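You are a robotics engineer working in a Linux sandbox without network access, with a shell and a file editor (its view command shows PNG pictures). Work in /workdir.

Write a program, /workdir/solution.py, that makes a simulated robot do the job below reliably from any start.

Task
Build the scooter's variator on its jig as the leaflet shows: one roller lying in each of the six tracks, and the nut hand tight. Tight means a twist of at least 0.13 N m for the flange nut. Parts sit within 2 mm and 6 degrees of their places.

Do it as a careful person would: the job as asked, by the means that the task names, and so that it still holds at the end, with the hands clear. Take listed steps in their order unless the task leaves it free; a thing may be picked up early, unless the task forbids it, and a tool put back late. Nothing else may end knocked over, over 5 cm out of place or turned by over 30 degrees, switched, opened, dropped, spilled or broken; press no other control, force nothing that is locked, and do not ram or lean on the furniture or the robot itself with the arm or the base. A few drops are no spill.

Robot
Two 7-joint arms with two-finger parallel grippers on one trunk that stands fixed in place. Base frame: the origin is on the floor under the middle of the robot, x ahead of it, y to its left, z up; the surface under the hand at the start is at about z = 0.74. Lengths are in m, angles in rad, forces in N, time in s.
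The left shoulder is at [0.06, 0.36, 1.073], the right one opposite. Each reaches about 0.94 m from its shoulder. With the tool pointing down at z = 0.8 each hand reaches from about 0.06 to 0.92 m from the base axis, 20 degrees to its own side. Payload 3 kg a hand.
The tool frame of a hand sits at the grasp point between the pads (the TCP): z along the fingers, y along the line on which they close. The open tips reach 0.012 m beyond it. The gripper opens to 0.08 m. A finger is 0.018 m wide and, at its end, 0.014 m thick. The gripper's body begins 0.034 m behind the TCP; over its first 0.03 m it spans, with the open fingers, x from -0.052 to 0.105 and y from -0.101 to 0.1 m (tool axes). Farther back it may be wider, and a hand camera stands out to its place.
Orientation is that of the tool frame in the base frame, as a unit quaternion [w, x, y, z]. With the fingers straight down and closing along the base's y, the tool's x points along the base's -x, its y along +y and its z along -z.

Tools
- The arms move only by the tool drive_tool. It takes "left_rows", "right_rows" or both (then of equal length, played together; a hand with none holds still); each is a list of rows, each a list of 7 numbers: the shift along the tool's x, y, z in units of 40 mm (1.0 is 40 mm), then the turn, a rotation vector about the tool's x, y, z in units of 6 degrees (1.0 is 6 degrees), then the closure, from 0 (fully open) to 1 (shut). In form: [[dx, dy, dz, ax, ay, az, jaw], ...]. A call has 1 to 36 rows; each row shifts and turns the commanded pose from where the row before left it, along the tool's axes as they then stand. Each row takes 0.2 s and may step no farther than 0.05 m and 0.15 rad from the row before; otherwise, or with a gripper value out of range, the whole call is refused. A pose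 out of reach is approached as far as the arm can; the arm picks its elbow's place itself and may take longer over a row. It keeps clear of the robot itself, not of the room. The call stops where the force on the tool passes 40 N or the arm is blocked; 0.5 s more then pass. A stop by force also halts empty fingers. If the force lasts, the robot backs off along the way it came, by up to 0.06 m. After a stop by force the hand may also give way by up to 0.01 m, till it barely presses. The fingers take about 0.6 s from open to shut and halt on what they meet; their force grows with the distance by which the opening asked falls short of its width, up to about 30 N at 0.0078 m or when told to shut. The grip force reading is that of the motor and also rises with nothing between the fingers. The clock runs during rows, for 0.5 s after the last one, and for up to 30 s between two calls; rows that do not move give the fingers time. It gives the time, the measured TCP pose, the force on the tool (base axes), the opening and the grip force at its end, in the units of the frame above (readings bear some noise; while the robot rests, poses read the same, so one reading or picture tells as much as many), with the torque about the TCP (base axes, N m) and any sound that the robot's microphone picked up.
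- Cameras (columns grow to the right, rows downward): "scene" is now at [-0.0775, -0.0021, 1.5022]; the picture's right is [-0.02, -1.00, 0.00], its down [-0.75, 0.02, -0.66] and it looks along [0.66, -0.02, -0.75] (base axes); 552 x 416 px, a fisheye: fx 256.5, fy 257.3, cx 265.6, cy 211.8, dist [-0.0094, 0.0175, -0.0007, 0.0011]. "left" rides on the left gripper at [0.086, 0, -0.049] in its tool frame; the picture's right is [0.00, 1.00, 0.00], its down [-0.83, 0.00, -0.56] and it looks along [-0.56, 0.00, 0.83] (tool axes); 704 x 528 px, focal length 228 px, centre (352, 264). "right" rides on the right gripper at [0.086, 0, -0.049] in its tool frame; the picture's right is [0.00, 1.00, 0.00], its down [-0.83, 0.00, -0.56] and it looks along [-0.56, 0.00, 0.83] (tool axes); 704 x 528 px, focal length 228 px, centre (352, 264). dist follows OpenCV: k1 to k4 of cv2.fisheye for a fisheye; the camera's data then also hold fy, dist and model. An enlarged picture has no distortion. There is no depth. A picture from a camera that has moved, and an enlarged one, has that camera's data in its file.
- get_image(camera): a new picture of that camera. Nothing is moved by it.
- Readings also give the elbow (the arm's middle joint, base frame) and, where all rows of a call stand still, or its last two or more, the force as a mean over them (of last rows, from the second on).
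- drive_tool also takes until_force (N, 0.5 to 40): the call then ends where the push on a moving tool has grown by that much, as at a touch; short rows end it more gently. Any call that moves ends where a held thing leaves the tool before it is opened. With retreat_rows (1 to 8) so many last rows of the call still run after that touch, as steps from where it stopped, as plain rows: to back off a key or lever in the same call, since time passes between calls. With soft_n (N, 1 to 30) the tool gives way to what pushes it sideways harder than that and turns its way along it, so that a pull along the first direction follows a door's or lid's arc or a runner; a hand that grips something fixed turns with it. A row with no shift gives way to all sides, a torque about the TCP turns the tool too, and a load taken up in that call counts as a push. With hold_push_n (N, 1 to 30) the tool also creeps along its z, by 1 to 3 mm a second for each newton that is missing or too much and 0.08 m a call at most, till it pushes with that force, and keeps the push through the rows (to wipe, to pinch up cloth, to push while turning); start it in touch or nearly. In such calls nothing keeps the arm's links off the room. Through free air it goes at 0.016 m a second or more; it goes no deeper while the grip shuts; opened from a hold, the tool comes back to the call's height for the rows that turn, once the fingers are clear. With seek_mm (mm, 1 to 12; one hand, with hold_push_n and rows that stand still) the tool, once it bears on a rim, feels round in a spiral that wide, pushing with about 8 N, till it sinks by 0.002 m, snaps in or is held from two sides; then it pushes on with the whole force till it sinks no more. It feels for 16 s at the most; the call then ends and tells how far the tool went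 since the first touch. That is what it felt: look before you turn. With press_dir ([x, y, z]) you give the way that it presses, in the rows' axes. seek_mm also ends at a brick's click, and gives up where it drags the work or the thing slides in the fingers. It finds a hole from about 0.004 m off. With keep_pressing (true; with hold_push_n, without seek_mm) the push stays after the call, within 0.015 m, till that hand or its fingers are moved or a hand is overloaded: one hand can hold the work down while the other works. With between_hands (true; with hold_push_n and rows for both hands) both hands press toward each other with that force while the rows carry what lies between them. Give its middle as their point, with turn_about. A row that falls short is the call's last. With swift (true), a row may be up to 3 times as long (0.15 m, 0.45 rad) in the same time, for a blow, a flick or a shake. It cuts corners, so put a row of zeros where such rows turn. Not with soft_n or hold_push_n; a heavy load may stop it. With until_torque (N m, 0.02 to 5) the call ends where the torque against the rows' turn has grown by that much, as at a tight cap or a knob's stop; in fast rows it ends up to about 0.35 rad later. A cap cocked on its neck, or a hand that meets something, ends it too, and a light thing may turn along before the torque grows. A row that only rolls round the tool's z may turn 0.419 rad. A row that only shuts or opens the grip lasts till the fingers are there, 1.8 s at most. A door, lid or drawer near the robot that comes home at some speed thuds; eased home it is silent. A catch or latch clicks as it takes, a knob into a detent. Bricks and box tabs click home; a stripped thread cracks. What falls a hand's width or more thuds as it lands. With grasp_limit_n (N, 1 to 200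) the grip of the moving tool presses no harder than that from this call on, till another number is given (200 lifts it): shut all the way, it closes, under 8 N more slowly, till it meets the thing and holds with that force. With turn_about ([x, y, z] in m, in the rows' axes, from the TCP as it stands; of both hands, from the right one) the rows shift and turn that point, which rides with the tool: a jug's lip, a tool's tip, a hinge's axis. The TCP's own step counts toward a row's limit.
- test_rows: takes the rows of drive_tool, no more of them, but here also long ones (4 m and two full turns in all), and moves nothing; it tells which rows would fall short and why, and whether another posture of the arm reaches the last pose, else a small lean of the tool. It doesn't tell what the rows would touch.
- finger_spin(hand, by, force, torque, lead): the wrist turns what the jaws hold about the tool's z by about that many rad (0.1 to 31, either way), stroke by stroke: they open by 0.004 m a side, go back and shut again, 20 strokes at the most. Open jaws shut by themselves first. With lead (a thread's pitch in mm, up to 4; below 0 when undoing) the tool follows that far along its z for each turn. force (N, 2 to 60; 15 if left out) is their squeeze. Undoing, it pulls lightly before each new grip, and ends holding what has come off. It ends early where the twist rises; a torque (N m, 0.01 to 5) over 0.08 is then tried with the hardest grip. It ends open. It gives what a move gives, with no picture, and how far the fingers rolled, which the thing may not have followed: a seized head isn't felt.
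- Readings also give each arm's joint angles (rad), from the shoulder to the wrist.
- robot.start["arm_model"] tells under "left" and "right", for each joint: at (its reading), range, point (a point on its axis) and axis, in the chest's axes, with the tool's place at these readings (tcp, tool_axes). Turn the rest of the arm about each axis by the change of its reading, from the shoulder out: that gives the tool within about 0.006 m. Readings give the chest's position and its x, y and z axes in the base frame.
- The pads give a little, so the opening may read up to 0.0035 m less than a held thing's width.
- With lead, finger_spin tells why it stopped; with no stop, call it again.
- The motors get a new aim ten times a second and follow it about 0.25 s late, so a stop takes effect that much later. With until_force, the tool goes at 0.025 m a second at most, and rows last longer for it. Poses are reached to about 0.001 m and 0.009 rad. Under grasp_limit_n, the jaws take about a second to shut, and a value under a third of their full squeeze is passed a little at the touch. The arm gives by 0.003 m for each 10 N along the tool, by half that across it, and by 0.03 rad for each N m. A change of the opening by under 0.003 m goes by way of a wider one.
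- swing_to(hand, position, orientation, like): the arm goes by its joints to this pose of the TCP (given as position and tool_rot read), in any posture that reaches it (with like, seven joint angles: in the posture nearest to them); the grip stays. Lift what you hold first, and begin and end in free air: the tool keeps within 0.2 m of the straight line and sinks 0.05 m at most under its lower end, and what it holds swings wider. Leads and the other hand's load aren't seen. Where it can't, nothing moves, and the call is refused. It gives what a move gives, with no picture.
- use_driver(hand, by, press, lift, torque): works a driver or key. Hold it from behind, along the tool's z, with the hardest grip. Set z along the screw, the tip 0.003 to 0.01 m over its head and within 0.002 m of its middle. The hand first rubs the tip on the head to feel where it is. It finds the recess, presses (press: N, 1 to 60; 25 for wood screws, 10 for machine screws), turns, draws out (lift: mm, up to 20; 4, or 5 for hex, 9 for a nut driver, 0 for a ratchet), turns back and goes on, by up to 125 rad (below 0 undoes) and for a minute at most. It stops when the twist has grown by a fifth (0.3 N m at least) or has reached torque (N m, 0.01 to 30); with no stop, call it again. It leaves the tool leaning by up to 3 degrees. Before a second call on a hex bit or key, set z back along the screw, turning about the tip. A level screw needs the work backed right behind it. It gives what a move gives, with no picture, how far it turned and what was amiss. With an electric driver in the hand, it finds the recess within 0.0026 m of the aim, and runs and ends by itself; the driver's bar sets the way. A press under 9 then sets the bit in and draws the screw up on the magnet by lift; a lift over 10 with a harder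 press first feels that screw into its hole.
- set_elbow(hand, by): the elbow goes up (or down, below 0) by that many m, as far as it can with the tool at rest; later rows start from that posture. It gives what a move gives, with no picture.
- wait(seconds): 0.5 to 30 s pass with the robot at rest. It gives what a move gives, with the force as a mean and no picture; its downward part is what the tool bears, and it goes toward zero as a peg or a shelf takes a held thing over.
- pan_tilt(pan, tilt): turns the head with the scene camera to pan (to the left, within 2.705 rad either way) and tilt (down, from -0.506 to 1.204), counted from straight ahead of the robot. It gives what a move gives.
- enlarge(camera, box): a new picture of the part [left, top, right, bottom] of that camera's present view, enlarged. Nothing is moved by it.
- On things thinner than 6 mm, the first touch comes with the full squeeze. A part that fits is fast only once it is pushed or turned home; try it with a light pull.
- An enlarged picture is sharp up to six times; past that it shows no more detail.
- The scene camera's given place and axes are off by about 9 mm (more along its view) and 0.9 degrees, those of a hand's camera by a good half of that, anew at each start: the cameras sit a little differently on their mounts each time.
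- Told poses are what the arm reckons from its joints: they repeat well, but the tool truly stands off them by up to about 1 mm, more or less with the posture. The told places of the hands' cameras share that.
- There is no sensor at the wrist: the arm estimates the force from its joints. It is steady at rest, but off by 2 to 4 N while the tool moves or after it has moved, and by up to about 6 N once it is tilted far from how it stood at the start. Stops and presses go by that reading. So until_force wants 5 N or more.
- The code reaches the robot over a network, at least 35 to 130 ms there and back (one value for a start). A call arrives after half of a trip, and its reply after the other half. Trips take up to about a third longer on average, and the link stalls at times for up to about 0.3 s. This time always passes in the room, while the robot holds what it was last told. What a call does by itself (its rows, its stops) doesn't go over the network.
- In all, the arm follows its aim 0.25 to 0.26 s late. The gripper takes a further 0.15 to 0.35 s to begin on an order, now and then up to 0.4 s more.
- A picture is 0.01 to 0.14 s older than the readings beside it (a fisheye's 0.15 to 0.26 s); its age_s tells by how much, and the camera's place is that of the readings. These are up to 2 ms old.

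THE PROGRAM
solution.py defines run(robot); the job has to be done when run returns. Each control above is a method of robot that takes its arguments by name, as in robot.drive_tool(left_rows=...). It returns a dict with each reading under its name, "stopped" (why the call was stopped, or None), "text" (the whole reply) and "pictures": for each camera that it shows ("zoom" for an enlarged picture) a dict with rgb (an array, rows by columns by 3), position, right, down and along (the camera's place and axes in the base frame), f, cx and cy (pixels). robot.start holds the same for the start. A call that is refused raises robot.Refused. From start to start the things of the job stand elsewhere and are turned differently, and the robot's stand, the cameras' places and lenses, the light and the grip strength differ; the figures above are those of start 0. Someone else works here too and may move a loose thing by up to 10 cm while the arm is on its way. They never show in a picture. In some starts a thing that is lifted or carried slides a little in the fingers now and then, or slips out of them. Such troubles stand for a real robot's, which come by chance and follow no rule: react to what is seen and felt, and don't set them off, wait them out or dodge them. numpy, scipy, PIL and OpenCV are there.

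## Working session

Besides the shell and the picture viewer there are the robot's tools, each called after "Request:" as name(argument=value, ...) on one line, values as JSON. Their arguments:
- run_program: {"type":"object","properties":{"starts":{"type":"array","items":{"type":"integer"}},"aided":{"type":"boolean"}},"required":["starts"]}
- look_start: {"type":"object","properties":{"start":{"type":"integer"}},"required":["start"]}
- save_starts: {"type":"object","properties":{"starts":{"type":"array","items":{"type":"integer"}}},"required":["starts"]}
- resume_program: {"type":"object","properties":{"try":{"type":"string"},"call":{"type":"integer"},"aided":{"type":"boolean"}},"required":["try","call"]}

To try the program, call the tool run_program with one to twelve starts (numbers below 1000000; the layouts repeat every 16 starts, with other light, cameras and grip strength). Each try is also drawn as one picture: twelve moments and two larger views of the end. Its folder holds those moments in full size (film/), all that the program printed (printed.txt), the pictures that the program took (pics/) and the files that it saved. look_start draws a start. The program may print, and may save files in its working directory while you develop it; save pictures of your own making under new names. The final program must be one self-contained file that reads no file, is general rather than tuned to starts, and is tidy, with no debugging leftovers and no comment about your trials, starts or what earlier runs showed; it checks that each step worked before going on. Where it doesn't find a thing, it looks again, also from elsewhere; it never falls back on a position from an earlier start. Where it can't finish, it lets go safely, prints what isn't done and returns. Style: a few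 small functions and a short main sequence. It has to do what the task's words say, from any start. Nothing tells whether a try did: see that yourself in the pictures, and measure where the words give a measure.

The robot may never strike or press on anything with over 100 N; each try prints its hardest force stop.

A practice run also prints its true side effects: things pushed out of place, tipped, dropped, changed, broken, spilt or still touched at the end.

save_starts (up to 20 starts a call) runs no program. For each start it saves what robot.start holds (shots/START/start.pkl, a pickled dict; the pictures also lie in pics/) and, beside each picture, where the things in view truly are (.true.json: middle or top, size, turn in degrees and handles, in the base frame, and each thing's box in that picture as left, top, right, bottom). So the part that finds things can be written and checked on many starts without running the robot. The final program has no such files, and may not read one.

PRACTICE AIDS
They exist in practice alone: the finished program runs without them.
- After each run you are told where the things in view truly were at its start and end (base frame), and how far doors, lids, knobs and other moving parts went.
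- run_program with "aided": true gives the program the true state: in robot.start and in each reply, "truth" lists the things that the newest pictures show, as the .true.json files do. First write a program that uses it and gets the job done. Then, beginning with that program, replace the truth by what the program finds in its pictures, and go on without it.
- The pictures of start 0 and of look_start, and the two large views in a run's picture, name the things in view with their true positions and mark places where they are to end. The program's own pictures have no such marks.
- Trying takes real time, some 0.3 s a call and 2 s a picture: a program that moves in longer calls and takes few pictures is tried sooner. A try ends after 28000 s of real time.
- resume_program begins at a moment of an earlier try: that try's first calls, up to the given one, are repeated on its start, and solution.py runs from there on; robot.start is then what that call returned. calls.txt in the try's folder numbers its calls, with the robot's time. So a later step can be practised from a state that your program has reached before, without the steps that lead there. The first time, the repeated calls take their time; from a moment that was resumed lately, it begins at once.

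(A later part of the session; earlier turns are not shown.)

```bash
cd /workdir && cat src/1_base.py src/2_shapes.py
```

```text
"""Builds the scooter's variator on its jig, in the order of the leaflet.

Lengths are in mm and angles in degrees, except where the robot is spoken to.
A pose is a 4 x 4 matrix. A part's frame has its origin in the middle of the
face that is down when it is built in, and its z along its axis.
"""
import contextlib
import copy
import functools
import itertools
from typing import NamedTuple

import cv2
import numpy as np
from scipy.optimize import least_squares
from scipy.spatial.transform import Rotation

X, Y, Z = np.eye(3)
inv, norm = np.linalg.inv, np.linalg.norm
TABLE = 740.0


class Mishap(Exception):
    """A step went wrong, and may be tried again."""


# ------------------------------------------------------------------ geometry

def turn(vector):
    """The pose that turns about a vector by its length in degrees."""
    T = np.eye(4)
    T[:3, :3] = cv2.Rodrigues(np.radians(np.asarray(vector, float)))[0]
    return T


def shift(vector):
    T = np.eye(4)
    T[:3, 3] = vector
    return T


def placed(T, point):
    """T's orientation at another point."""
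    return shift(np.asarray(point) - T[:3, 3]) @ T


def raised(T, height):
    return shift(Z * height) @ T


def spun(T, period, step):
    """A pose turned about its own axis in steps, through a period."""
    return [T @ turn(Z * angle) for angle in np.arange(0, max(period, 1), step)]


def apply(T, points):
    """Points moved by a pose, or by each of a stack of poses."""
    moved = np.asarray(points) @ np.swapaxes(T[..., :3, :3], -1, -2)
    return moved + (T[:3, 3] if T.ndim == 2 else T[..., None, :3, 3])


def lattice(xs, ys, zs):
    return np.array(list(itertools.product(xs, ys, zs)), float)


def unit(v):
    return v / np.maximum(norm(v, axis=-1, keepdims=True), 1e-12)


def dot(a, b):
    return (a * b).sum(axis=-1)


def polar(radius, angle, z=0.0):
    a = np.radians(angle)
    return np.stack(np.broadcast_arrays(radius * np.cos(a), radius * np.sin(a), z), -1)


def bearing(v):
    return np.degrees(np.arctan2(v[..., 1], v[..., 0]))


def wrap(angle, period=360.0):
    return (angle + period / 2) % period - period / 2


def angle_between(a, b):
    return np.degrees(np.arctan2(norm(np.cross(a, b), axis=-1), dot(a, b)))


def swing(a, b):
    """The shortest turn that takes direction a to direction b."""
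    return turn(unit(np.cross(a, b)) * angle_between(a, b))


def turn_vector(T):
    return np.degrees(Rotation.from_matrix(T[:3, :3]).as_rotvec())


# --------------------------------------------------------------- part shapes

def circle(radius, z, centre=(0, 0, 0), corners=48):
    return polar(radius, np.linspace(0, 360, corners + 1), z) + centre


def rectangle(x0, x1, y, z):
    return np.array([(x0, -y, z), (x1, -y, z), (x1, y, z), (x0, y, z), (x0, -y, z)])


def strokes(lines, spacing):
    """Evenly spaced points on polylines, and the lines' directions there."""
    points, directions = [np.zeros((0, 3))], [np.zeros((0, 3))]
    for line in lines:
        steps = np.diff(np.asarray(line, float), axis=0)
        ends = np.cumsum(norm(steps, axis=1))
        count = max(1, round(ends[-1] / spacing))
        at = (np.arange(count) + 0.5) * ends[-1] / count
        k = np.searchsorted(ends, at)
        points.append(np.asarray(line)[k + 1] - unit(steps[k]) * (ends[k] - at)[:, None])
        directions.append(unit(steps[k]))
    return np.vstack(points), np.vstack(directions)


class Block(NamedTuple):
    """An obstacle: an upright cylinder, tube or box on the floor of a frame."""
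    top: float
    radius: float = 0.0
    bore: float = -np.inf
    half: tuple = (0.0, 0.0)
    frame: np.ndarray = np.eye(4)

    def moved(self, T):
        return self._replace(frame=T @ self.frame)

    @property
    def summit(self):
        x, y, z, foot = self.frame[2]
        return foot + max(z, 0) * self.top + np.hypot(x, y) * (self.radius + norm(self.half))

    def distance(self, points):
        q = apply(inv(self.frame), points)
        x, y = np.abs(q[..., 0]) - self.half[0], np.abs(q[..., 1]) - self.half[1]
        out = np.hypot(np.maximum(x, 0), np.maximum(y, 0)) + np.minimum(np.maximum(x, y), 0)
        return np.maximum(np.maximum(out - self.radius, self.bore - out), np.maximum(q[..., 2] - self.top, -q[..., 2]))


def box(x0, x1, y0, y1, top):
    return Block(top, half=((x1 - x0) / 2, (y1 - y0) / 2), frame=shift(((x0 + x1) / 2, (y0 + y1) / 2, 0)))


class Shape:
    """A turned body, given by its section (radius, height), and further edges on it.

    rings: the section's corners that show as edges (all if left out);
    posts: upright cylinders (centre, radius, foot, top);
    grain: the size of the features that a search needs;
    period: its symmetry about the axis (0 if round); reversible: alike from both ends;
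    topples: it may also be found on its side or its head;
    blocks: the room it takes, beginning with the piece that is gripped.
    """

    def __init__(self, name, tint, section, rings=None, lines=(), posts=(), grain=0.6, period=0,
                 reversible=False, topples=False, blocks=None):
        self.name, self.tint, self.grain, self.period, self.topples = name, np.array(tint), grain, period, topples
        self.radius, self.height = np.max(section, axis=0)
        self.section, self.middle = np.array(section), Z * self.height / 2
        self.corners = np.vstack([circle(self.radius, z, corners=8) for z in (0, self.height)])
        self.blocks = blocks or [Block(self.height, self.radius)]
        rings = section if rings is None else rings
        lines = [circle(r, z) for r, z in rings if r > 0] + list(lines)
        self.points, self.directions = strokes(lines, 2.5 * grain)
        self.posts = list(posts) + [(np.zeros(3), r, z0, z1) for (r, z0), (r1, z1) in zip(rings, rings[1:])
                                    if r == r1 and z1 > z0 + 3]
        solid = np.zeros((round(self.height * 10) + 3, round(self.radius * 10) + 3), np.uint8)
        cv2.fillPoly(solid, [np.round(np.array(section) * 10).astype(np.int32) + (0, 1)], 1)
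        self.solid = cv2.erode(solid, np.ones((3, 3))) > 0
        flip = shift(Z * self.height) @ turn(X * 180)
        lying = shift(Z * self.radius) @ turn(Y * 90) @ shift(-self.middle)
        self.likenesses = np.array([T for end in [np.eye(4), flip][:1 + reversible]
                                    for T in spun(end, 360, period or 15)])
        step = 15 if period < 120 else 600 / self.radius / (period / 60)
        self.rests = [spun(np.eye(4), period, step)]
        if topples:
            self.rests.append([turn(Z * a) @ T for a in range(0, 180 if reversible else 360, 15)
                               for T in spun(lying, period, 20)])
        if topples and not reversible:
            self.rests.append(spun(flip, period, step))

    def resting(self, spot, tilt, yaw):
        """The pose, tilted from upright, in which it stands just over a spot."""
        T = turn(Z * yaw) @ turn(Y * tilt) @ shift(-self.middle)
        lowest = (self.section @ (-abs(T[2, 0]), T[2, 2])).min() + T[2, 3]
        return shift(spot + Z * (0.5 - lowest)) @ T

    def contains(self, points):
        rows, columns = self.solid.shape
        r = np.minimum(np.hypot(points[..., 0], points[..., 1]) * 10 + 0.5, columns - 1)
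        z = np.clip(points[..., 2] * 10 + 1.5, 0, rows - 1)
        return self.solid[z.astype(int), r.astype(int)]

    def edges(self, eye):
        """The edge points, and their directions, that show from a point in its frame."""
        points, directions = [self.points], [self.directions]
        for centre, radius, foot, top in self.posts:
            away = np.hypot(*(eye - centre)[:2])
            if away > 1.5 * radius:
                sides = bearing(eye - centre) + np.degrees(np.arccos(radius / away)) * np.array([-1, 1])
                heights = np.arange(foot + self.grain, top, 2 * self.grain)
                points.append(centre + polar(radius, sides[:, None], heights).reshape(-1, 3))
                directions.append(np.tile(Z, (len(points[-1]), 1)))
        points, directions = np.vstack(points), np.vstack(directions)
        sight = points[:, None] + unit(eye - points)[:, None] * SIGHT_STEPS
        shows = ~self.contains(sight).any(axis=1)
        return points[shows], directions[shows]


def ring_section(inner, outer, height, bevel_in, bevel_out):
    return [(inner + bevel_in, 0), (outer - bevel_out, 0), (outer, bevel_out),
            (outer, height - bevel_out), (outer - bevel_out, height), (inner + bevel_in, height),
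            (inner, height - bevel_in), (inner, bevel_in)]


def plate_outline():
    angles = np.arange(0, 361, 4)
    radii = np.interp(np.abs(wrap(angles, 120)), [0, 22, 28, 36, 44, 52, 60],
                      [42.5, 42.5, 41, 36.7, 33, 30.5, 29.6])
    return polar(radii, angles, 2)


SIGHT_STEPS = np.geomspace(0.3, 40, 14)[:, None]
PINS = polar(33, np.array([0, 120, 240]))
TRACKS = np.arange(30, 360, 60)

# Tints: how much redder than blue, how much greener than both, and the leeway in each.
GREY, BLUE, YELLOW = (-0.1, -0.02, 0.22, 0.09), (-0.87, -0.02, 0.35, 0.15), (0.69, 0.21, 0.2, 0.1)
WOOD, RED = (0.36, 0.04, 0.15, 0.1), (0.7, -0.31, 0.45, 0.22)

SHIM = Shape("dark shim", GREY, ring_section(7, 13.5, 2, 0.35, 0.4), reversible=True)
WASHER = Shape("bright washer", GREY, ring_section(5.4, 11, 2.5, 0.4, 0.4), reversible=True)
SLEEVE = Shape("steel sleeve", GREY, ring_section(6.7, 10, 28, 0.8, 0.42), reversible=True, topples=True)
LYING_SLEEVE = Shape("lying sleeve", GREY, SLEEVE.section, rings=[(10, 0.3), (10, 27.7)], grain=1)
ROLLER = Shape("roller", BLUE, ring_section(2.9, 8, 13, 0, 0.75)[:-2], lines=[circle(5.7, 0), circle(5.7, 13)],
               reversible=True, topples=True)
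BUSH = Shape("guide bush", GREY, [(3.7, 0), (4.45, 0), (4.9, 0.45), (4.9, 5.45), (7.75, 5.45), (7.75, 14.6),
                                  (7.35, 15), (3.7, 15), (3.15, 14.45), (3.15, 0.55)], topples=True)
NUT = Shape("flange nut", GREY, [(5.3, 0), (11.5, 0), (11.5, 1.6), (9.5, 1.6), (9.5, 14), (5.3, 14)],
            rings=[(5.25, 0), (11.5, 0.33), (11.5, 1.57), (5.27, 14)],
            lines=[circle(10.97, 14, corners=6)] + [polar(10.97, a, np.array([2, 14])) for a in range(0, 360, 60)],
            period=60, topples=True, blocks=[Block(14, 11), Block(1.6, 11.5)])
PLATE = Shape("ramp plate", YELLOW, [(6.8, 0), (29, 0), (29, 2), (12.8, 2), (12.8, 12.3), (7.6, 12.7), (6.8, 11.8)],
              rings=[(12.8, 2.1), (12.8, 12.3), (7.6, 12.7), (6.8, 11.8)],
              lines=[plate_outline()] + [circle(5.3, 2, pin) for pin in PINS],
              grain=1, period=120, blocks=[Block(12.7, 12.8), Block(5, 42.5, frame=shift(Z * -3))])
SHEAVE = Shape("sliding sheave", GREY, [(10.3, 0), (14, 0), (45, 7.4), (45, 26), (42, 26), (42, 17.8),
                                        (13.5, 17.8), (13.5, 25.5), (10.3, 25.5)],
               rings=[(45, 7.4), (45, 26), (41.9, 26), (13.5, 25.5), (10.9, 25.5)],
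               lines=[circle(2, 38.6, pin) for pin in PINS]
               + [apply(turn(Z * a), [(15, y, 17.8), (40, y, 17.8)]) for a in TRACKS for y in (-7.15, 7.15)],
               posts=[(pin, 2.9, 24, 38) for pin in PINS], grain=1, period=120,
               blocks=[Block(25.5, 13.5), Block(17.8, 45), Block(26, 45, 42)]
               + [Block(38.6, 2.9, frame=shift(pin)) for pin in PINS])
PIN = Shape("pin", GREY, [(0, 29), (2.9, 29), (2.9, 37.7), (2, 38.6), (0, 38.6)])
JIG = Shape("jig", RED, [(0, 36), (45, 36), (45, 39), (6.4, 48.5), (6.4, 88.5), (5, 90), (5, 102.5),
                         (4, 102.5), (4, 104.5), (0, 104.5)],
            rings=[(45, 39), (4, 104.5)], posts=[(np.zeros(3), 6.4, 50, 88)],
            lines=[rectangle(-70.6, -57.3, 50.1, 14.2), circle(4, 104.5), circle(4, 104.5)]
            + [circle(4.5, 16.2, (x, y, 0)) for x in (-63, 63) for y in (-78.1, 78.1)], grain=1.2, period=360,
            blocks=[box(-75, 75, -90, 90, 14.2), Block(47, 47), Block(89, 6.4), Block(104.5, 5)])
BOARD = Shape("board", WOOD, [(0, 0), (100, 0), (100, 12), (0, 12)], rings=[], lines=[rectangle(-100, 100, 140, 12)],
              grain=2.5, period=180, blocks=[box(-100, 100, -140, 140, 12)])
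```

```bash
cd /workdir && cat src/4_hand.py && cat src/5_bench.py
```

```text
# --------------------------------------------------------------------- hands

OPENING = 7.0  # how much wider than a part the jaws stand around it
EASY_POSTURE = [-0.26, -0.24, 0.0, 2.26, 0.0, 1.12, -0.26]  # joint angles with the elbow up, out of the way

# Points on a finger, from its shut to its open place, and on the rest of the hand.
ACROSS = np.linspace(0, 14 + OPENING / 2, 6)
FINGER = np.vstack([lattice((-9, 9), ACROSS, (-7, -2, 3, 7.5)), lattice((-9, -4.5, 0, 4.5, 9), ACROSS, [12]),
                    lattice((-10, 0, 10), (0, 8, 16, 23), [-15]), lattice((-10, 0, 10), (0, 10, 20, 29), [-24])])
BODY = np.vstack([lattice((-14, -5, 5, 14), range(-100, 101, 10), [-31]),
                  lattice((-24, 24), range(-102, 103, 17), [-43]), lattice((-33, 33), range(-102, 103, 34), (-65, -95)),
                  lattice((-54, -43, -32), (-21, -7, 7, 21), [-42]), lattice([-56], (-21, 0, 21), (-58, -75)),
                  lattice((45, 58), (-20, 0, 20), [-55]), lattice((70, 82), range(-26, 27, 13), [-41]),
                  lattice((95, 107), range(-26, 27, 13), [-47]), lattice([115], (-26, 0, 26), [-75])]
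                 + [circle(68, z, corners=8)[:-1] for z in (-125, -190, -255)])


def hand_points(gap):
    finger = FINGER + Y * gap / 2
    return np.vstack([finger, finger * (1, -1, 1), BODY])


def attitude(yaw, tip=0.0):
    """The tool pointing down, turned by yaw and tipped about its closing line (camera up)."""
    return turn(Z * yaw) @ turn(Y * (180 + tip))


def taut(heights):
    """The heights of a string pulled tight over some heights."""
    string = heights.copy()
    for a, b in itertools.combinations(range(len(heights)), 2):
        string[a:b + 1] = np.maximum(string[a:b + 1], np.linspace(heights[a], heights[b], b - a + 1))
    return string


class Hand:
    """One arm with its gripper and camera."""

    def __init__(self, robot, side):
        self.robot, self.side = robot, side
        self.sign = 1 if side == "left" else -1
        self.shoulder = np.array([60, 360 * self.sign, 1073])
        self.home = shift((520, 480 * self.sign, 1100)) @ attitude(0)
        self.reading, self.jaw, self.tangled = robot.start, 0.0, False
        self.mount, self.offset, self.white = LENS, np.zeros(3), np.ones(3)
        self.aim, self.load = self.pose, None  # load: the part that it holds, in the tool's frame

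    def call(self, control, **arguments):
        try:
            return control(**arguments)
        except self.robot.Refused as refusal:
            raise Mishap(f"the robot refused a call: {refusal}") from refusal

    def read(self, name):
        return self.reading[f"{self.side}_{name}"]

    @property
    def pose(self):
        T = shift(np.array(self.read("position")) * 1000 + self.offset)
        T[:3, :3] = Rotation.from_quat(np.roll(self.read("tool_rot"), -1)).as_matrix()
        return T

    @property
    def gap(self):
        return self.read("width") * 1000

    def posture(self, T):
        """Shoulder to wrist distance, and the three wrist angles, with the elbow up."""
        z = T[..., :3, 2]
        forearm = flange = T[..., :3, 3] - 207 * z - self.shoulder
        for _ in range(4):
            out = unit(forearm - z * dot(forearm, z)[..., None])
            wrist = flange - 88 * out
            length = norm(wrist, axis=-1)
            bend = 0.21 + np.arccos(np.minimum((length ** 2 + 392.8 ** 2 - 326.6 ** 2) / (785.6 * length), 1))
            hinge = unit(np.cross(Z, wrist))
            forearm = unit(wrist * np.cos(bend)[..., None] + np.cross(hinge, wrist) * np.sin(bend)[..., None])
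        roll = -self.sign * np.degrees(np.arctan2(dot(T[..., :3, 1], out), -dot(T[..., :3, 0], out)))
        return length, angle_between(hinge, np.cross(out, z)), angle_between(forearm, z), wrap(roll + 45) - 45

    def strain(self, T):
        """How awkward poses are: 0 is easy, and 1 is the limit of the arm."""
        length, twist, bend, roll = self.posture(T)
        parts = [(length - 660) / 56, (360 - length) / 70, (twist - 25) / 84, (30 - bend) / 22,
                 (np.abs(roll + 45) - 110) / 35]
        return norm(np.maximum(parts, 0), 4, axis=0)

    def split(self, T):
        """An orientation as a lean from straight down and a yaw within the wrist's range."""
        lean = swing(-Z, T[:3, 2])
        yaw = bearing(-(inv(lean) @ T)[:3, 0])
        nominal = bearing(T[:3, 3] - self.shoulder) + self.sign * self.posture(T)[3]
        return turn_vector(lean), nominal + wrap(yaw - nominal)

    def path(self, start, end, step):
        """Poses from start to end, eased at both ends, that keep the wrist in its range."""
        (lean, yaw), (lean_end, yaw_end) = self.split(start), self.split(end)
        way = end[:3, 3] - start[:3, 3]
        ease = 0.7 if step > 10 else 0.0
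        rows = max(norm(way) / step, np.hypot(norm(lean_end - lean), yaw_end - yaw) / 8)
        parts = np.linspace(0, 1, int(rows * (1 + 0.57 * ease)) + 2)[1:]
        return [shift(start[:3, 3] + way * s) @ turn(lean + (lean_end - lean) * s)
                @ attitude(yaw + (yaw_end - yaw) * s)
                for s in (1 - ease) * parts + ease * parts ** 2 * (3 - 2 * parts)]

    def rows(self, poses, stride):
        """The robot's rows for some poses, cut up where they would be too long."""
        rows = []
        for a, b in zip([self.aim] + poses, poses):
            way, rotation = (inv(a) @ b)[:3, 3], turn_vector(inv(a) @ b)
            count = int(max(norm(way) / 49, norm(rotation) / 8.5) / stride) + 1
            rows += [[*(apply(turn(-rotation * k / count), way) / count / 40).tolist(),
                      *(rotation / count / 6).tolist(), self.jaw] for k in range(count)]
        return rows

    def play(self, poses, trust=(0.0, 0.0), **options):
        """Drives through the poses; gives the reason for a stop, if any.

        trust: the shares of the miss at the end, in place and in turn, that the next move makes up for."""
        rows = self.rows(poses, 3 if options.get("swift") else 1)
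        for k in range(0, len(rows), 36):
            self.reading = self.call(self.robot.drive_tool, **{f"{self.side}_rows": rows[k:k + 36]}, **options)
            if self.load and self.gap < 5:
                name, self.load = self.load.shape.name, None
                raise Mishap(f"the {name} has slipped out of the fingers")
            if self.reading["stopped"]:
                self.aim = self.pose
                return self.reading["stopped"]
        miss = inv(poses[-1]) @ self.pose
        self.aim = poses[-1] @ shift(trust[0] * miss[:3, 3]) @ turn(trust[1] * turn_vector(miss))
        return None

    def misses(self, goal):
        return norm((self.pose - goal)[:3, 3]) > 4 or norm(turn_vector(inv(goal) @ self.pose)) > 4

    def follow(self, poses):
        """Drives through free air."""
        goal = poses[-1]
        stop = self.play(poses + [goal], (0.65, 0.3))
        if not stop and self.misses(goal):
            self.aim = self.pose
            stop = self.play(self.path(self.aim, goal, 25) + [goal], (0.65, 0.3))
        self.tangled = self.misses(goal)
        if stop or self.tangled:
            self.aim = self.pose
            raise Mishap(f"the {self.side} hand was stopped: {stop or 'out of reach'}")

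    def move(self, goal, step=45.0):
        self.follow(self.path(self.aim, goal, step))

    def feel(self, goal, step=4.0, force=8.0):
        """Goes down slowly till it touches something; gives the height that is left."""
        start, way = self.aim, unit((goal - self.aim)[:3, 3])
        if self.play(self.path(start, goal, step), until_force=force):
            self.aim = placed(goal, start[:3, 3] + way * (way @ (self.pose - start)[:3, 3]))
        return self.pose[2, 3] - goal[2, 3]

    def press(self, poses, force, **options):
        """Drives through some poses while it presses down."""
        self.play(poses, hold_push_n=force, press_dir=(-self.aim[2, :3]).tolist(), **options)
        self.aim = self.pose

    def route(self, goal, blocks, land):
        """The way to a pose, or else to just over it, as low as the blocks on the way allow."""
        poses = np.array([self.aim] + self.path(self.aim, goal, 45))
        points = hand_points(max(self.gap, 80 * (1 - self.jaw)))
        points = apply(poses, np.vstack([points, self.load.corners]) if self.load else points)
        floor = np.full(points.shape[:2], TABLE + 58)
        for block in blocks:
            if block.summit > TABLE + 45:
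                near = block.distance(points * (1, 1, 0) + Z * block.frame[2, 3]) < 28
                floor[near] = np.maximum(floor[near], block.summit + 15)
        lifts = taut(np.maximum(floor - points[..., 2], 0).max(axis=1))
        route = [raised(T, lift) for T, lift in zip(poses, lifts)]
        return self.path(self.aim, route[0], 25) + route[1:] + (self.path(route[-1], goal, 25) if land else [])

    def retire(self, blocks):
        """Goes out of the way, and there swings the arm by its joints into an easy posture."""
        if self.play(self.route(self.home, blocks, True)):
            raise Mishap(f"the {self.side} hand was stopped on its way back")
        self.reading = self.call(self.robot.swing_to, hand=self.side, position=(self.home[:3, 3] / 1000).tolist(),
                                 orientation=[0, 0, 1, 0], like=EASY_POSTURE)
        self.aim, self.tangled = self.pose, False

    def travel(self, goal, blocks, land=True):
        """Goes to a pose; sets out anew if the shoulder turns over, which would soon bring the arm to a stop."""
        self.follow(self.route(goal, blocks, land))
        if abs(np.degrees(self.read("joint angles")[2])) > 80:
            self.retire(blocks)
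            self.follow(self.route(goal, blocks, land))

    def set_gap(self, gap, move=True):
        self.jaw = float(np.clip(1 - gap / 80, 0, 1))
        if move:
            self.play([self.aim])

    def viewing(self, eye, attitudes):
        """An easy pose, in one of some attitudes, that brings the camera as near to a point as may be."""
        back = unit((self.shoulder - eye) * (1, 1, 0))
        poses = np.array([placed(T, eye + back * pull - (T @ self.mount)[:3, 3])
                          for pull in range(0, 300, 10) for T in attitudes])
        return poses[np.maximum(self.strain(poses), 0.8).argmin()]

    def facing(self, point, distance, yaw, tip=0.0):
        """The same for a camera that faces a point from a distance."""
        return self.viewing(point - distance * (attitude(yaw, tip) @ self.mount)[:3, 2], [attitude(yaw, tip)])

    def above(self, point):
        """The same for a camera right above a point."""
        yaw = bearing(point - self.shoulder)
        return self.viewing(point + Z * 160, [attitude(yaw + self.sign * spin, tip)
                                              for spin, tip in ((0, 30), (-90, 25), (-170, 12))])

    def look(self, point, radius):
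        """An enlarged view of what lies within a radius of a point."""
        q = apply(inv(self.pose @ self.mount), np.vstack([circle(radius, 0), circle(0, radius / 2)]) + point)
        uv = np.clip(q[:, :2] / np.maximum(q[:, 2:], 1) * 228 + (352, 264), 0, (704, 528))
        half = np.array([352, 264]) * max(1 / 6, *np.ptp(uv, axis=0) / (704, 528))
        middle = np.clip((uv.min(axis=0) + uv.max(axis=0)) / 2, half, (704, 528) - half)
        frame = [*(middle - half).tolist(), *(middle + half).tolist()]
        picture = self.call(self.robot.enlarge, camera=self.side, box=frame)["pictures"]["zoom"]
        lens = np.eye(4)
        lens[:3, :3] = Rotation.from_matrix(np.stack([picture[k] for k in ("right", "down", "along")], 1)).as_matrix()
        return View(picture, placed(lens @ inv(LENS), self.pose[:3, 3]), self.mount, self.gap, self.white)


# ----------------------------------------------------------------- the bench

TABLE_TOP = box(0, 2000, -2000, 2000, TABLE)
# In the jig's frame: its white label, the room that the work takes, and what stands behind it.
LABEL = strokes([rectangle(-68, -60, 47, 14.2)], 1)[0]
WORK = np.vstack([circle(47, 36), circle(47, 78), circle(8, 108)])
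FURNITURE = [box(37, 450, -585, -215, 62), box(37, 60, -585, -223, 72), box(37, 55, -415, -335, 94),
             box(175, 450, -220, 240, 260), box(50, 450, 200, 390, 35), box(68, 450, 440, 700, 45)]
# The pegs and rails on the right and the left board, and how high parts lie on their pegs.
PEGS = {-1: [box(x - 5, x + 5, y - 9, y + 9, 17) for x in (0, 60) for y in (-80, 0, 80)]
        + [Block(19, 3, frame=shift((-60, y, 0))) for y in (-80, 0, 80)],
        1: [Block(26, 7, frame=shift((-60, y, 0))) for y in (-95, -30, 35, 100)]
        + [Block(26, 10, frame=shift((38, y, 0))) for y in (-65, 70)]}
STANDS = {SHIM: 10, WASHER: 10, PLATE: 11.5}

# The leaflet's steps, with the number of parts.
ORDER = {SHIM: 1, SLEEVE: 1, SHEAVE: 1, ROLLER: 6, PLATE: 1, BUSH: 3, WASHER: 1, NUT: 1}
# Heights over the table at which the parts on the shaft sit (the nut before it is turned), and are let go.
SEATS = {SHIM: 47, SLEEVE: 49, SHEAVE: 49.2, PLATE: 76.4, WASHER: 89.2, NUT: 99}
RELEASES = {SHIM: 72, SLEEVE: 56, SHEAVE: 52, PLATE: 78, WASHER: 95, NUT: 98}
SHAFT_TIP, NUT_SEAT = 104.5, 92
# The seats on the sheave. A roller's x points outward and its y up.
ON_SHEAVE = {ROLLER: [turn(Z * a) @ shift((21.4, 0, 17.8)) @ turn(X * 90) @ shift(-ROLLER.middle) for a in TRACKS],
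             BUSH: [shift(pin + Z * 24.8) for pin in PINS]}
ROTOR = (SHEAVE, ROLLER, PLATE, BUSH)  # what turns as one on the shaft
SHEAVE_YAW = 62  # a pin toward the label, once the nut has dragged it round a little


class Part:
    """A shape at a pose, and how well it fitted a picture there; real: the part that is imagined to lie so."""

    def __init__(self, shape, pose, score=1.0, real=None):
        self.shape, self.pose, self.score, self.real = shape, pose, score, real or self
        self.middle, self.corners = apply(pose, shape.middle), apply(pose, shape.corners)
        self.blocks = [block.moved(pose) for block in shape.blocks]
        self.hull = self.middle + 1.15 * (apply(pose, shape.points) - self.middle)

    def overlaps(self, other):
        return norm((self.middle - other.middle)[:2]) < max(self.shape.radius, other.shape.radius) + 3


def on_its_side(T):
    """A lying part's pose, rolled so that its y is level, as the jaws will roll it."""
    roll = -np.degrees(np.arctan2(T[2, 1], -T[2, 0]))
    return T @ turn(Z * roll) if abs(T[2, 2]) < 0.5 else T


class Bench:
    """What is known of the table: the jig and what is built on it, the boards and the loose parts."""

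    def __init__(self, hands):
        self.hands, self.jig, self.furniture = hands, None, []
        self.boards, self.sightings, self.built = {}, [], []
        self.last_place = np.zeros(3)
        self.setbacks, self.patience, self.chance = 0, 30, np.random.default_rng(0)

    def whim(self, count):
        """Random costs that grow with each setback, so that what failed isn't tried the same way again."""
        return self.chance.random(count) * min(self.setbacks, 4)

    def fitted(self, shape):
        return [part for part in self.built if part.shape is shape]

    def move_built(self, part, T, riders=()):
        """Corrects the pose of a built part, and moves the parts of some other shapes with it."""
        change = T @ inv(part.pose)
        self.built = [Part(other.shape, change @ other.pose) if other is part or other.shape in riders else other
                      for other in self.built]

    def centre(self):
        """Takes the sleeve and the sheave to sit true on the shaft. The fingers have so little room
        at the tracks that the errors of a picture would seem to leave none."""
        for shape, riders in ((SLEEVE, ()), (SHEAVE, ON_SHEAVE)):
            part, = self.fitted(shape)
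            self.move_built(part, self.on_shaft(SEATS[shape], bearing(part.pose[:3, 0])), riders)

    @staticmethod
    def settled(shape, T):
        """A part that was let go just over the table, as it will come to rest."""
        spot = apply(T, shape.middle) * (1, 1, 0) + Z * (TABLE - 0.5)
        tilt = 90 * round(angle_between(T[:3, 2], Z) / 90)
        return Part(shape, shape.resting(spot, tilt, bearing(T[:3, 2 if tilt == 90 else 0])), 0.99)

    def missing(self, shape):
        """How many parts of a shape are still to be built in."""
        return ORDER[shape] - len(self.fitted(shape))

    def on_shaft(self, height, yaw):
        return shift(apply(self.jig, Z * height)) @ turn(Z * yaw)

    def on_work(self, points):
        return norm((points - self.jig[:3, 3])[..., :2], axis=-1) < 43

    def is_free(self, shape, seat):
        return not any(Part(shape, seat).overlaps(part) for part in self.fitted(shape))

    def seats(self, shape):
        """The poses in which the parts of a shape are to sit."""
        if shape in ON_SHEAVE:
            return [self.fitted(SHEAVE)[0].pose @ seat for seat in ON_SHEAVE[shape]]
        if shape is PLATE:
            return [self.on_shaft(SEATS[shape], bearing(self.fitted(SHEAVE)[0].pose[:3, 0]))]
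        return [self.on_shaft(SEATS[shape], bearing(self.jig[:3, 0]) + SHEAVE_YAW)]

    def free_seats(self, shape):
        return [seat for seat in self.seats(shape) if self.is_free(shape, seat)]

    def screened(self, view, shape):
        """A view of the work, set up to leave out what its other parts hide of a shape."""
        view.screens = self.furniture[len(FURNITURE) + 1:] + [
            block for part in self.built if part.shape is not shape for block in part.blocks]
        return view

    @property
    def loose(self):
        """The loose parts: the best sightings, one for each place and no more of a shape than there are."""
        parts = []
        for part in sorted(self.sightings, key=lambda part: -part.score):
            if (sum(other.shape is part.shape for other in parts) < self.missing(part.shape)
                    and not any(part.overlaps(other) for other in parts)):
                parts.append(part)
        return parts

    def set_jig(self, jig):
        self.jig = jig
        self.furniture = [block.moved(jig) for block in FURNITURE + JIG.blocks]

    def blocks(self, but=None):
        """All obstacles, but for one part."""
        parts = self.loose + self.built + list(self.boards.values())
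        parts = [part for part in parts if not but or part is not but.real]
        return ([TABLE_TOP] + self.furniture + [block for part in parts for block in part.blocks]
                + [peg.moved(board.pose) for side, board in self.boards.items() for peg in PEGS[side]])

    def hides(self, part, eye):
        """Whether much of a part is behind something, as seen from a point."""
        sight = np.linspace(part.corners, eye, 80)[6:]
        return np.any([block.distance(sight).min(axis=0) < 1 for block in self.blocks(part)], axis=0).mean() > 0.2

    def from_edge(self, points):
        """How far points lie in from the table's near edge."""
        return apply(inv(self.jig), points)[..., 0] + 230

    def open_ground(self, points):
        """Which points lie over the table's top, clear of the furniture and of the jig's bright spots."""
        x, y, _ = np.moveaxis(apply(inv(self.jig), points), -1, 0)
        clear = [block.distance(points) > 0 for block in self.furniture[:len(FURNITURE)]]
        return np.all(clear + [np.abs(x + 22) < 208, np.abs(y) < 610,
                               np.hypot(np.abs(x) - 63, np.abs(y) - 78) > 9,
                               (np.abs(x + 63) > 9) | (np.abs(y) > 53)], axis=0)

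    @property
    def slabs(self):
        return [board.blocks[0] for board in self.boards.values()] + [JIG.blocks[0].moved(self.jig)]

    def overhang(self, point, lift):
        """How far a point lies beside the board or the jig's base that is this high; for the table, within any."""
        gaps = [slab.distance(point * (1, 1, 0) + Z * (TABLE + 6)) for slab in self.slabs if lift in (0, slab.top)]
        return min(gaps, default=np.inf) if lift else 4 - min(gaps)

    def recognise(self, view, pixel, shape, reach):
        """The part of a shape, at rest in any way, that best fits the picture near a pixel."""
        sag = 6 if shape.period == 120 else 0.7
        floors = {(0, 0), (JIG.blocks[0].top, 0), (BOARD.height, 0), (BOARD.height, STANDS.get(shape, 0))}
        fits = [(0.0, np.eye(4))]
        for rests, (lift, stand) in itertools.product(shape.rests, floors):
            lying, height = abs(rests[0][2, 2]) < 0.5, apply(rests[0], shape.middle)[2]
            tilt, model = 5 if lying else sag, LYING_SLEEVE if lying and shape is SLEEVE else shape
            point = view.on_level(pixel, TABLE + lift + stand + height) - Z * height
            if self.overhang(point, lift) < 6:
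                view.screens = [slab for slab in self.slabs if not lift and slab.distance(point + Z) < 25]
                score, T = locate(view, model, [shift(point) @ T for T in rests], reach, (5, 5, sag, tilt, tilt, 10))
                fits.append((score * (0.75 if self.overhang(apply(T, shape.middle), lift) > 2 * sag else 1), T))
        score, T = max(fits, key=lambda fit: fit[0])
        return Part(shape, on_its_side(T), score)

    def find_board(self, view, side):
        for pixel in itertools.islice(view.patches(WOOD, 200, 0.5, self.open_ground), 1):
            point = view.on_level(pixel, TABLE + 12) - Z * 12
            guesses = [shift(point + X * x) @ T for T in BOARD.rests[0] for x in (-20, 20)]
            score, T = locate(view, BOARD, guesses, 45, (9, 9, 0.3, 0.1, 0.1, 3))
            if score > 0.5:
                self.boards[side] = Part(BOARD, T @ turn(Z * 180 * (T[0, 0] < 0)), score)

    def find_parts(self, view):
        """Takes note of the loose parts in a picture."""
        known = [apply(self.jig, WORK)] + [part.hull for part in self.loose if part.score > 0.7]
        for shapes in ([SHEAVE], [PLATE], [ROLLER], [BUSH, NUT, SLEEVE, SHIM, WASHER]):
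            size, least, reach = (70, 0.3, 22) if shapes[0].period == 120 else (15, 0.15, 9)
            shapes = [shape for shape in shapes if self.missing(shape)]
            for pixel in view.patches(shapes[0].tint, size, least, self.open_ground, known) if shapes else ():
                parts = [self.recognise(view, pixel, shape, reach) for shape in shapes]
                parts = [part for part in parts if part.score > (0.3 if part.shape is ROLLER else 0.42)]
                known += [part.hull for part in sorted(parts, key=lambda part: part.score)[-1:]]
                self.sightings += [part for part in parts if self.open_ground(part.middle * (1, 1, 0) + Z * 750)
                                   and view.shows(part.middle + circle(14, 0)).all()]

    def refit(self, view):
        """Corrects the poses of the plate and the sheave, which turn freely, by a picture of the work."""
        shapes = [shape for shape in (PLATE, SHEAVE) if self.fitted(shape)][:1 + bool(self.missing(BUSH))]
        for shape, play, riders in zip(shapes, (28, 4), (ROTOR, ON_SHEAVE)):
            part, lead = self.fitted(shape)[0], self.fitted(shapes[0])[0]
            yaw = wrap(bearing(lead.pose[:3, 0]) - bearing(part.pose[:3, 0]), 120)
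            guesses = [part.pose @ turn(Z * (yaw + a)) for a in range(-play, play + 1, 4)]
            score, T = locate(self.screened(view, shape), shape, guesses, 1, (0.5, 0.5, 0.3, 0.3, 0.3, 3))
            if score > 0.45:
                self.move_built(part, T, riders)

    def check_seat(self, view, shape, seat):
        """Takes note of the part that sits in a seat, or is caught above it."""
        lifts = np.arange(0, TABLE + SHAFT_TIP + 2 - seat[2, 3], 2.5)
        guesses = [raised(T, lift) for T in spun(seat, shape.period, 6) for lift in lifts]
        score, T = locate(self.screened(view, shape), shape, guesses, 1, (0.5, 0.5, 1.5, 2, 2, 5), keep=5)
        off = apply(T, shape.middle) - apply(seat, shape.middle)
        if score > 0.45 and norm(off[:2]) < 2.5:
            (self.built if off[2] < {BUSH: 3.7, WASHER: 3, NUT: 3}.get(shape, 2) else self.sightings).append(Part(shape, T))

    def check_track(self, view, seat):
        """Takes note of whether a roller lies in a track, if the track is in sight."""
        back = apply(seat, lattice((-3, 0, 3), [7.7], (3, 5, 8, 10)))
        seen = self.screened(view, ROLLER).sees(back)
        if seen.mean() < 0.5:
            return
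        self.built = [part for part in self.built if part.shape is not ROLLER or not part.overlaps(Part(ROLLER, seat))]
        if view.tinted(view.colours(back[seen]), BLUE).mean() > 0.4:
            middle = seat @ shift(ROLLER.middle)
            guesses = [raised(middle, lift) @ turn(way) @ shift(-ROLLER.middle)
                       for way, lift in ((Y * 0, 0), (Y * 90, 3.6), (Y * 45, 5), (Y * -45, 5), (X * 90, 6.5))]
            fits = [locate(view, ROLLER, [T], 2, (1, 1, 1, 4, 4, 4)) for T in guesses]
            if fits[0][0] > max(0.3, *(score for score, _ in fits[1:])):
                self.built.append(Part(ROLLER, seat))

    def find_stray(self, view, shape):
        """Takes note of a small part that lies on the work, out of its place."""
        top = TABLE + (78.5 if self.fitted(PLATE) else 66)
        known, fits = [part.hull for part in self.fitted(shape)], []
        for pixel in view.patches(shape.tint, 15, 0.3, self.on_work, known, top + 7):
            spot = view.on_level(pixel, top + 7) - Z * 7
            guesses = [shape.resting(spot, tilt, yaw) for tilt in (0, 30, 60, 90, 180) for yaw in range(0, 360, 20)]
            fits.append(locate(self.screened(view, shape), shape, guesses, 8, (3, 3, 2, 15, 15, 15), keep=6))
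        fits = [fit for fit in fits if norm((apply(fit[1], shape.middle) - self.jig[:3, 3])[:2]) > 12]
        score, T = max(fits, key=lambda fit: fit[0], default=(0.0, None))
        if score > (0.3 if shape is ROLLER else 0.6):
            self.sightings.append(Part(shape, T, score))

    def forget(self, point, radius, axes=(1, 1, 0)):
        self.sightings = [part for part in self.sightings if norm((part.middle - point) * axes) > radius]
```

```bash
cd /workdir && cat src/6_plan.py
```

```text
# ------------------------------------------------------------------ planning

class Grip(NamedTuple):
    """A way to hold a part: the tool's pose in the part's frame."""
    tool: np.ndarray
    width: float
    cost: float


class Plan(NamedTuple):
    """A way to take a part from its pose (start) to another (goal), which may be a stop on the table."""
    cost: float
    hand: Hand
    part: Part
    grip: Grip
    start: np.ndarray
    goal: np.ndarray = None
    stopover: bool = False


def clearance(tools, width, blocks):
    """How close the hand comes to some blocks at each of some poses, up to 8."""
    body = hand_points(width)
    x, y, z = np.moveaxis(tools[:, :3, :3] @ body.T + tools[:, :3, 3:], 1, 0).reshape(3, -1).astype(np.float32)
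    owners, room = np.repeat(np.arange(len(tools)), len(body)), np.full(len(tools), 8.0)
    for block in sorted(blocks, key=lambda block: -block.summit):
        low = z < block.summit + 8
        if low.sum() < 0.7 * len(low):
            x, y, z, owners, low = x[low], y[low], z[low], owners[low], low[low]
        reach = np.abs(block.frame[:2, :3]) @ (*np.add(block.half, block.radius), block.top) + 8
        u, v = block.frame[:2, 3].tolist()
        near = low & (np.abs(x - u) < reach[0]) & (np.abs(y - v) < reach[1])
        np.minimum.at(room, owners[near], block.distance(np.stack([x[near], y[near], z[near]], axis=1)))
    return room


def drawn_up(tool, height):
    """A tool's pose, drawn upward along the faces of its fingers."""
    return shift(height * unit(Z - tool[:3, 1] * tool[2, 1])) @ tool


def tightness(room):
    return np.where(room > 0.05, 4 * np.exp(-np.abs(room) / 1.5), np.inf)


def side_grips(shape, width, span, heights, spins=(0,), most=180):
    """Grips across a part's axis, within a span of its height, with the tool tipped by up to most."""
    line = np.outer(np.linspace(*span, 12), Z)
    grips = []
    for tip, height, x in itertools.product(TIPS[np.abs(TIPS) <= most], heights, (-4.5, -2, 0, 2, 4.5)):
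        corner = 4.5 * (np.abs(polar(1, tip)).sum() - 1) * (abs(tip) <= 60)  # how much lower it reaches when tipped
        tool = shift(Z * (height + corner)) @ attitude(spins[0], tip) @ shift((-x, 0, -7.5))
        u, _, w = apply(inv(tool), line).T
        depths = np.min([9 - np.abs(u), 12 - w, w + 7], axis=0)
        hold = min(1, np.clip(depths / 2.5, 0, 1).mean() * max(1, (span[1] - span[0]) / 8))
        for T in [turn(Z * (spin - spins[0])) @ tool for spin in spins] if hold > 0.25 else ():
            own = tightness(clearance(T[None], width + 0.3, shape.blocks[1:]))[0]
            grips += [Grip(T, width, 1.5 / hold - 1.5 + own + abs(u.mean()) / 10)] * int(own < np.inf)
    return grips


def end_grips(shape, reaches):
    """Grips on a part's two ends; reaches: how far to the side and along the fingers its axis is, and the cost."""
    return [Grip(shift(shape.middle) @ turn(X * 90) @ shift((-side * x, 0, -z)), shape.height, cost)
            for side in (-1, 1) for x, z, cost in reaches]


def corner_grips(width):
    """Grips on a thin ring that lies flat on the table, with the lowest corners of tipped fingers."""
    return [Grip(shift((0.7 * np.sign(tip), 0, 0.2)) @ attitude(0, tip) @ shift((9 * np.sign(tip), 0, -12)), width, 6)
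            for tip in (20, -20, 30, -30, 38, -38)]


TIPS = np.array([0, 180] + [sign * tip for sign in (1, -1)
                            for tip in (10, 20, 30, 38, 45, 60, 75, 90, 105, 120, 135, 150, 165)])
GRIPS = {
    SHIM: side_grips(SHIM, 27, (0.4, 1.6), (-0.5, 4.7), most=45) + corner_grips(27),
    WASHER: side_grips(WASHER, 22, (0.4, 2.1), (1, 4.7), most=45) + corner_grips(22),
    SLEEVE: side_grips(SLEEVE, 20, (0.5, 27.5), (19, 24), most=90)
    + end_grips(SLEEVE, ((1, 8, 0), (5, 8, 0.5), (8, 8, 1), (1, 15.5, 3))),
    SHEAVE: side_grips(SHEAVE, 27, (17.8, 25.5), [23.7], (0, 60), 45),
    PLATE: side_grips(PLATE, 25.6, (2, 12.3), [9.5], range(0, 120, 15), 45),
    BUSH: side_grips(BUSH, 15.5, (5.5, 14.6), (7, 10, 12, 14, 16.5)),
    NUT: side_grips(NUT, 19, (1.6, 14), (9, 12, 15), most=90) + side_grips(NUT, 23, (0.3, 1.6), (1, 5)),
    PIN: side_grips(PIN, 5.8, (29, 37.7), [34.5], most=45),
    ROLLER: side_grips(ROLLER, 16, (0.8, 12.2), (6.5, 9), most=90)
    + end_grips(ROLLER, ((2, 12, 0), (4.5, 14.5, 0.3), (9, 12, 0.3), (12.2, 13.6, 0.5), (2, 16.5, 3))),
}
PINCHES = [Grip(attitude(yaw, tip) @ turn(X * roll) @ shift((-x, 0, -z)), 0, cost + abs(roll) / 10)
           for yaw in range(0, 360, 15) for tip in (0, 15, -15, 30, -30, 45) for roll in (0, 15, -15)
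           for x, z, cost in ((0, 9, 6), (4.5, 9, 6.5), (-4.5, 9, 6.5), (0, 12, 7.5), (6.5, 11.5, 8), (-6.5, 11.5, 8),
                              (0, 14, 11), (7, 13.5, 12), (-7, 13.5, 12))]
# Shut fingers that push along x with the lowest corner of one side, or drag with their lowest edge, at the origin.
PUSHES = [Grip(shift((-14, side, 0)) @ attitude(yaw, tip) @ shift((9 * np.sign(tip), 0, -12)), 0, abs(side) / 7)
          for yaw in (90, -90) for tip in (0, 10, -10, 20, -20, 30, -30, 45) for side in (0, -3, 3, -5, 5, -7, 7)]
DRAGS = [Grip(attitude(yaw, tip) @ shift((9 * np.sign(tip), side, -12)), 0, 0)
         for yaw in range(0, 360, 15) for tip in (0, 15, -15, 30, -30, 45) for side in (0, -9, 9)]
# How a roller is held in its track: cost, how far out from and up over its seat, and the outward lean of the
# fingers, which have to pass between the shaft and a pin and end just over the sleeve.
LAYINGS = ((0, 2.0, 4.7, 15), (0.5, 1.4, 4.3, 18), (2, 1.0, 4.5, 20), (5, 0.9, 5.7, 22))


def hold_costs(hand, tools, width, blocks):
    """How hard it is for a hand to stand at some poses; infinite where it can't."""
    lean = angle_between(tools[..., :3, 2], -Z)
    costs = np.where(lean < 62, (lean / 25) ** 2 + 6 * np.maximum(-tools[..., 2, 0], 0), np.inf)
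    strain, roll = hand.strain(tools[costs < np.inf]), hand.posture(tools[costs < np.inf])[3]
    costs[costs < np.inf] += np.where(strain < 1, 3 * (strain ** 2 + strain ** 8) + ((roll + 10) / 200) ** 2, np.inf)
    costs[costs < np.inf] += tightness(clearance(tools[costs < np.inf], width, blocks))
    return costs


def best_holds(hand, shape, grips, places, blocks):
    """For each grip (all of one width), the least cost of it at one of some places (cost, pose), and that pose."""
    poses = (np.array([pose for _, pose in places])[:, None] @ shape.likenesses).reshape(-1, 4, 4)
    costs = hold_costs(hand, poses[:, None] @ np.array([grip.tool for grip in grips]), grips[0].width, blocks)
    costs += np.repeat([cost for cost, _ in places], len(shape.likenesses))[:, None]
    return costs.min(axis=0), poses[costs.argmin(axis=0)]


def cheapest(plans):
    return min((plan for plan in plans if plan and plan.cost < np.inf), key=lambda plan: plan.cost, default=None)


def pick_plans(bench, hands, part):
    """The ways to take hold of a part, grouped by hand and width; their goals are left open."""
    groups = []
    for hand in hands:
        for _, grips in itertools.groupby(GRIPS[part.shape], lambda grip: grip.width):
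            grips = list(grips)
            costs, starts = best_holds(hand, part.shape, grips, [(0, part.pose)], bench.blocks(part))
            costs += bench.whim(len(costs)) + 20 * max(0.5 - part.score, 0)
            groups.append([Plan(cost + grip.cost, hand, part, grip, start)
                           for cost, grip, start in zip(costs, grips, starts) if cost < np.inf])
    return [group for group in groups if group]


def pinch_plans(bench, hands, part):
    """The same for a rough pinch, heedless of how it lies, that gets a small part out of a corner."""
    tools = shift(part.middle) @ np.array([pinch.tool for pinch in PINCHES])
    _, closing, pointing = np.abs(part.pose[:3, 2] @ tools[:, :3, :3]).T
    shallow = dot(part.middle - tools[:, :3, 3], tools[:, :3, 2]) > 13
    sound = ~(shallow & (closing < 0.8) & (pointing < 0.6))  # else the fingers ride up over its round side
    width, blocks, groups = 2 * part.shape.radius + 1, bench.blocks(part), []
    for hand in hands if part.shape in (ROLLER, BUSH, NUT) else ():
        costs = hold_costs(hand, tools, width, blocks) + np.where(sound, 0, np.inf)
        costs += [pinch.cost for pinch in PINCHES] + bench.whim(len(costs))
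        ways = {k: np.array([drawn_up(tools[k], height) for height in (12, 24, 36)]) for k in np.argsort(costs)[:24]}
        best = [k for k, way in ways.items() if costs[k] < np.inf and clearance(way, width, blocks).min() > 0]
        groups.append([Plan(costs[k], hand, part, Grip(inv(part.pose) @ tools[k], width, 0), part.pose)
                       for k in best[:8]])
    return [group for group in groups if group]


def complete(bench, groups, goals):
    """The best of some ways to hold a part by which it can be brought to one of some goals."""
    plans = []
    for group in groups:
        hand, part = group[0].hand, group[0].part
        costs, ends = best_holds(hand, part.shape, [plan.grip for plan in group], goals, bench.blocks(part))
        plans += [plan._replace(cost=plan.cost + cost, goal=end) for plan, cost, end in zip(group, costs, ends)]
    return cheapest(plans)


def free_spot(bench, part):
    """A roomy place on the table, well in from its edge, that both hands reach well."""
    spots = apply(bench.jig, lattice(range(-170, 41, 15), range(-450, 451, 15), [5]))
    room = np.min([block.distance(spots) for block in bench.blocks(part) if block is not TABLE_TOP], axis=0)
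    room = np.minimum(room, bench.from_edge(spots) - 25) - part.shape.radius
    tools = np.array([shift(spot) @ attitude(0) for spot in spots])
    costs = sum(hand.strain(tools) for hand in bench.hands) + norm(spots - bench.jig[:3, 3], axis=1) / 300
    return spots[(costs - np.minimum(room, 45) / 10 + bench.whim(len(spots)) / 4).argmin()] * (1, 1, 0) + Z * TABLE


def drop_offs(shape, spot, tilt, yaw):
    """The places (cost, pose) at which a part may be let go to come to rest so; the first is that rest."""
    askew = [(tilt + more, yaw) for more in (-18, 18)] if tilt else [(15, a) for a in range(0, 360, 45)]
    return [(3, shape.resting(spot, tilt, yaw))] + [(5, shape.resting(spot, *way)) for way in askew if shape.topples]


def plan_stopover(bench, groups, goals):
    """A way to set a part down so that it can then be brought to a goal, stood up, or at least lies better."""
    part = groups[0][0].part
    shape, spot, plans = part.shape, free_spot(bench, part), []
    for tilt in (0, 90, 180)[int(shape is ROLLER):len(shape.rests)]:
        if tilt == 90 and shape is not ROLLER:
            goals = goals + [(cost + 4, T) for cost, T in drop_offs(shape, spot, 0, 0)]
        for yaw in range(0, 360, 30) if tilt == 90 else range(0, max(shape.period, 1), 15):
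            places = drop_offs(shape, spot, tilt, yaw)
            plan = complete(bench, groups, places)
            if plan and not any(other.cost < plan.cost + 2 for other in plans):
                onward = complete(bench, pick_plans(bench, bench.hands, Part(shape, places[0][1], real=part)), goals)
                plans.append(plan._replace(cost=plan.cost + (onward.cost if onward else 35), stopover=True))
        if plans and (tilt or cheapest(plans).cost < 18):
            break
    return cheapest(plans)


def plan_shove(bench, part):
    """The cost, the hand, the tool's first pose and the shift by which a part is best slid into more room."""
    blocks, points = bench.blocks(part), apply(part.pose, part.shape.points) - part.middle
    foot, top = points[:, 2].min() + 1, points[:, 2].max()
    options = [(np.inf, None, None, None)]
    for way in polar(np.array([[24], [45], [80]]), np.arange(0, 360, 15)).reshape(-1, 3):
        track = part.middle + np.linspace(0, 1, 12)[:, None] * way
        room = np.min([block.distance(track) for block in blocks if block.summit > part.middle[2] - 3], axis=0)
        risky = bench.from_edge(part.middle + 2 * way) < min(bench.from_edge(part.middle) - 3, 60)  # it may roll on
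        if room.min() < min(room[0], 11) - 1 or risky or bench.on_work(part.middle):
            continue
        rear = turn(Z * bearing(way)) @ shift(X * ((points @ unit(way)).min() - 3))
        kinds = [(0, 0, raised(rear, foot), PUSHES), (3, 0, raised(rear, max(foot, top - 2.5)), PUSHES),
                 (3 + norm(np.cross(way, part.pose[:3, 2])) / 4, 2.5, shift(Z * top), DRAGS)]
        moved = Part(part.shape, shift(0.4 * way) @ part.pose, real=part)  # what rolls goes only part of the way
        holds = pick_plans(bench, bench.hands, moved) or pinch_plans(bench, bench.hands, moved)
        onward = cheapest(sum(holds, [])).cost if holds else 25
        for hand, (cost, push, place, grips) in itertools.product(bench.hands, kinds):
            tools = shift(part.middle) @ place @ np.array([grip.tool for grip in grips])
            costs = np.max([hold_costs(hand, shift(s * unit(way)) @ tools, -OPENING, blocks)
                            for s in (0, 4, 8, 13, 20, norm(way) / 2, norm(way))], axis=0)
            costs += cost + onward + norm(way) / 400 + bench.whim(len(tools)) + [grip.cost for grip in grips]
            options.append((costs.min(), hand, raised(tools[costs.argmin()], -push), way))
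    return min(options, key=lambda option: option[0])


def releases(shape, seat):
    """The places (cost, pose) at which a part may be let go over its seat."""
    if shape is ROLLER:
        return [(cost, seat @ shift((out, up, 0)) @ turn(Z * -lean)) for cost, out, up, lean in LAYINGS]
    if shape is BUSH:
        return [(0, seat)]
    goal = raised(seat, RELEASES[shape] - SEATS[shape])
    others = spun(goal, shape.period, 15) if shape is not PLATE else []
    return [(0, goal)] + [(1.5 * (shape is SHEAVE), T) for T in others[1:]]


def choose(bench, parts, goals):
    """The best way to bring one of some parts to one of some goals, or nearer to it."""
    holds = [pick_plans(bench, bench.hands, part) for part in parts]
    plans = [complete(bench, groups, goals) for groups in holds]
    for part, groups in zip(parts, holds):
        if not any(plan and plan.cost < 12 for plan in plans):
            groups = groups + pinch_plans(bench, bench.hands, part)
            plans += [plan_stopover(bench, groups, goals)] if groups else []
    return cheapest(plans)
```

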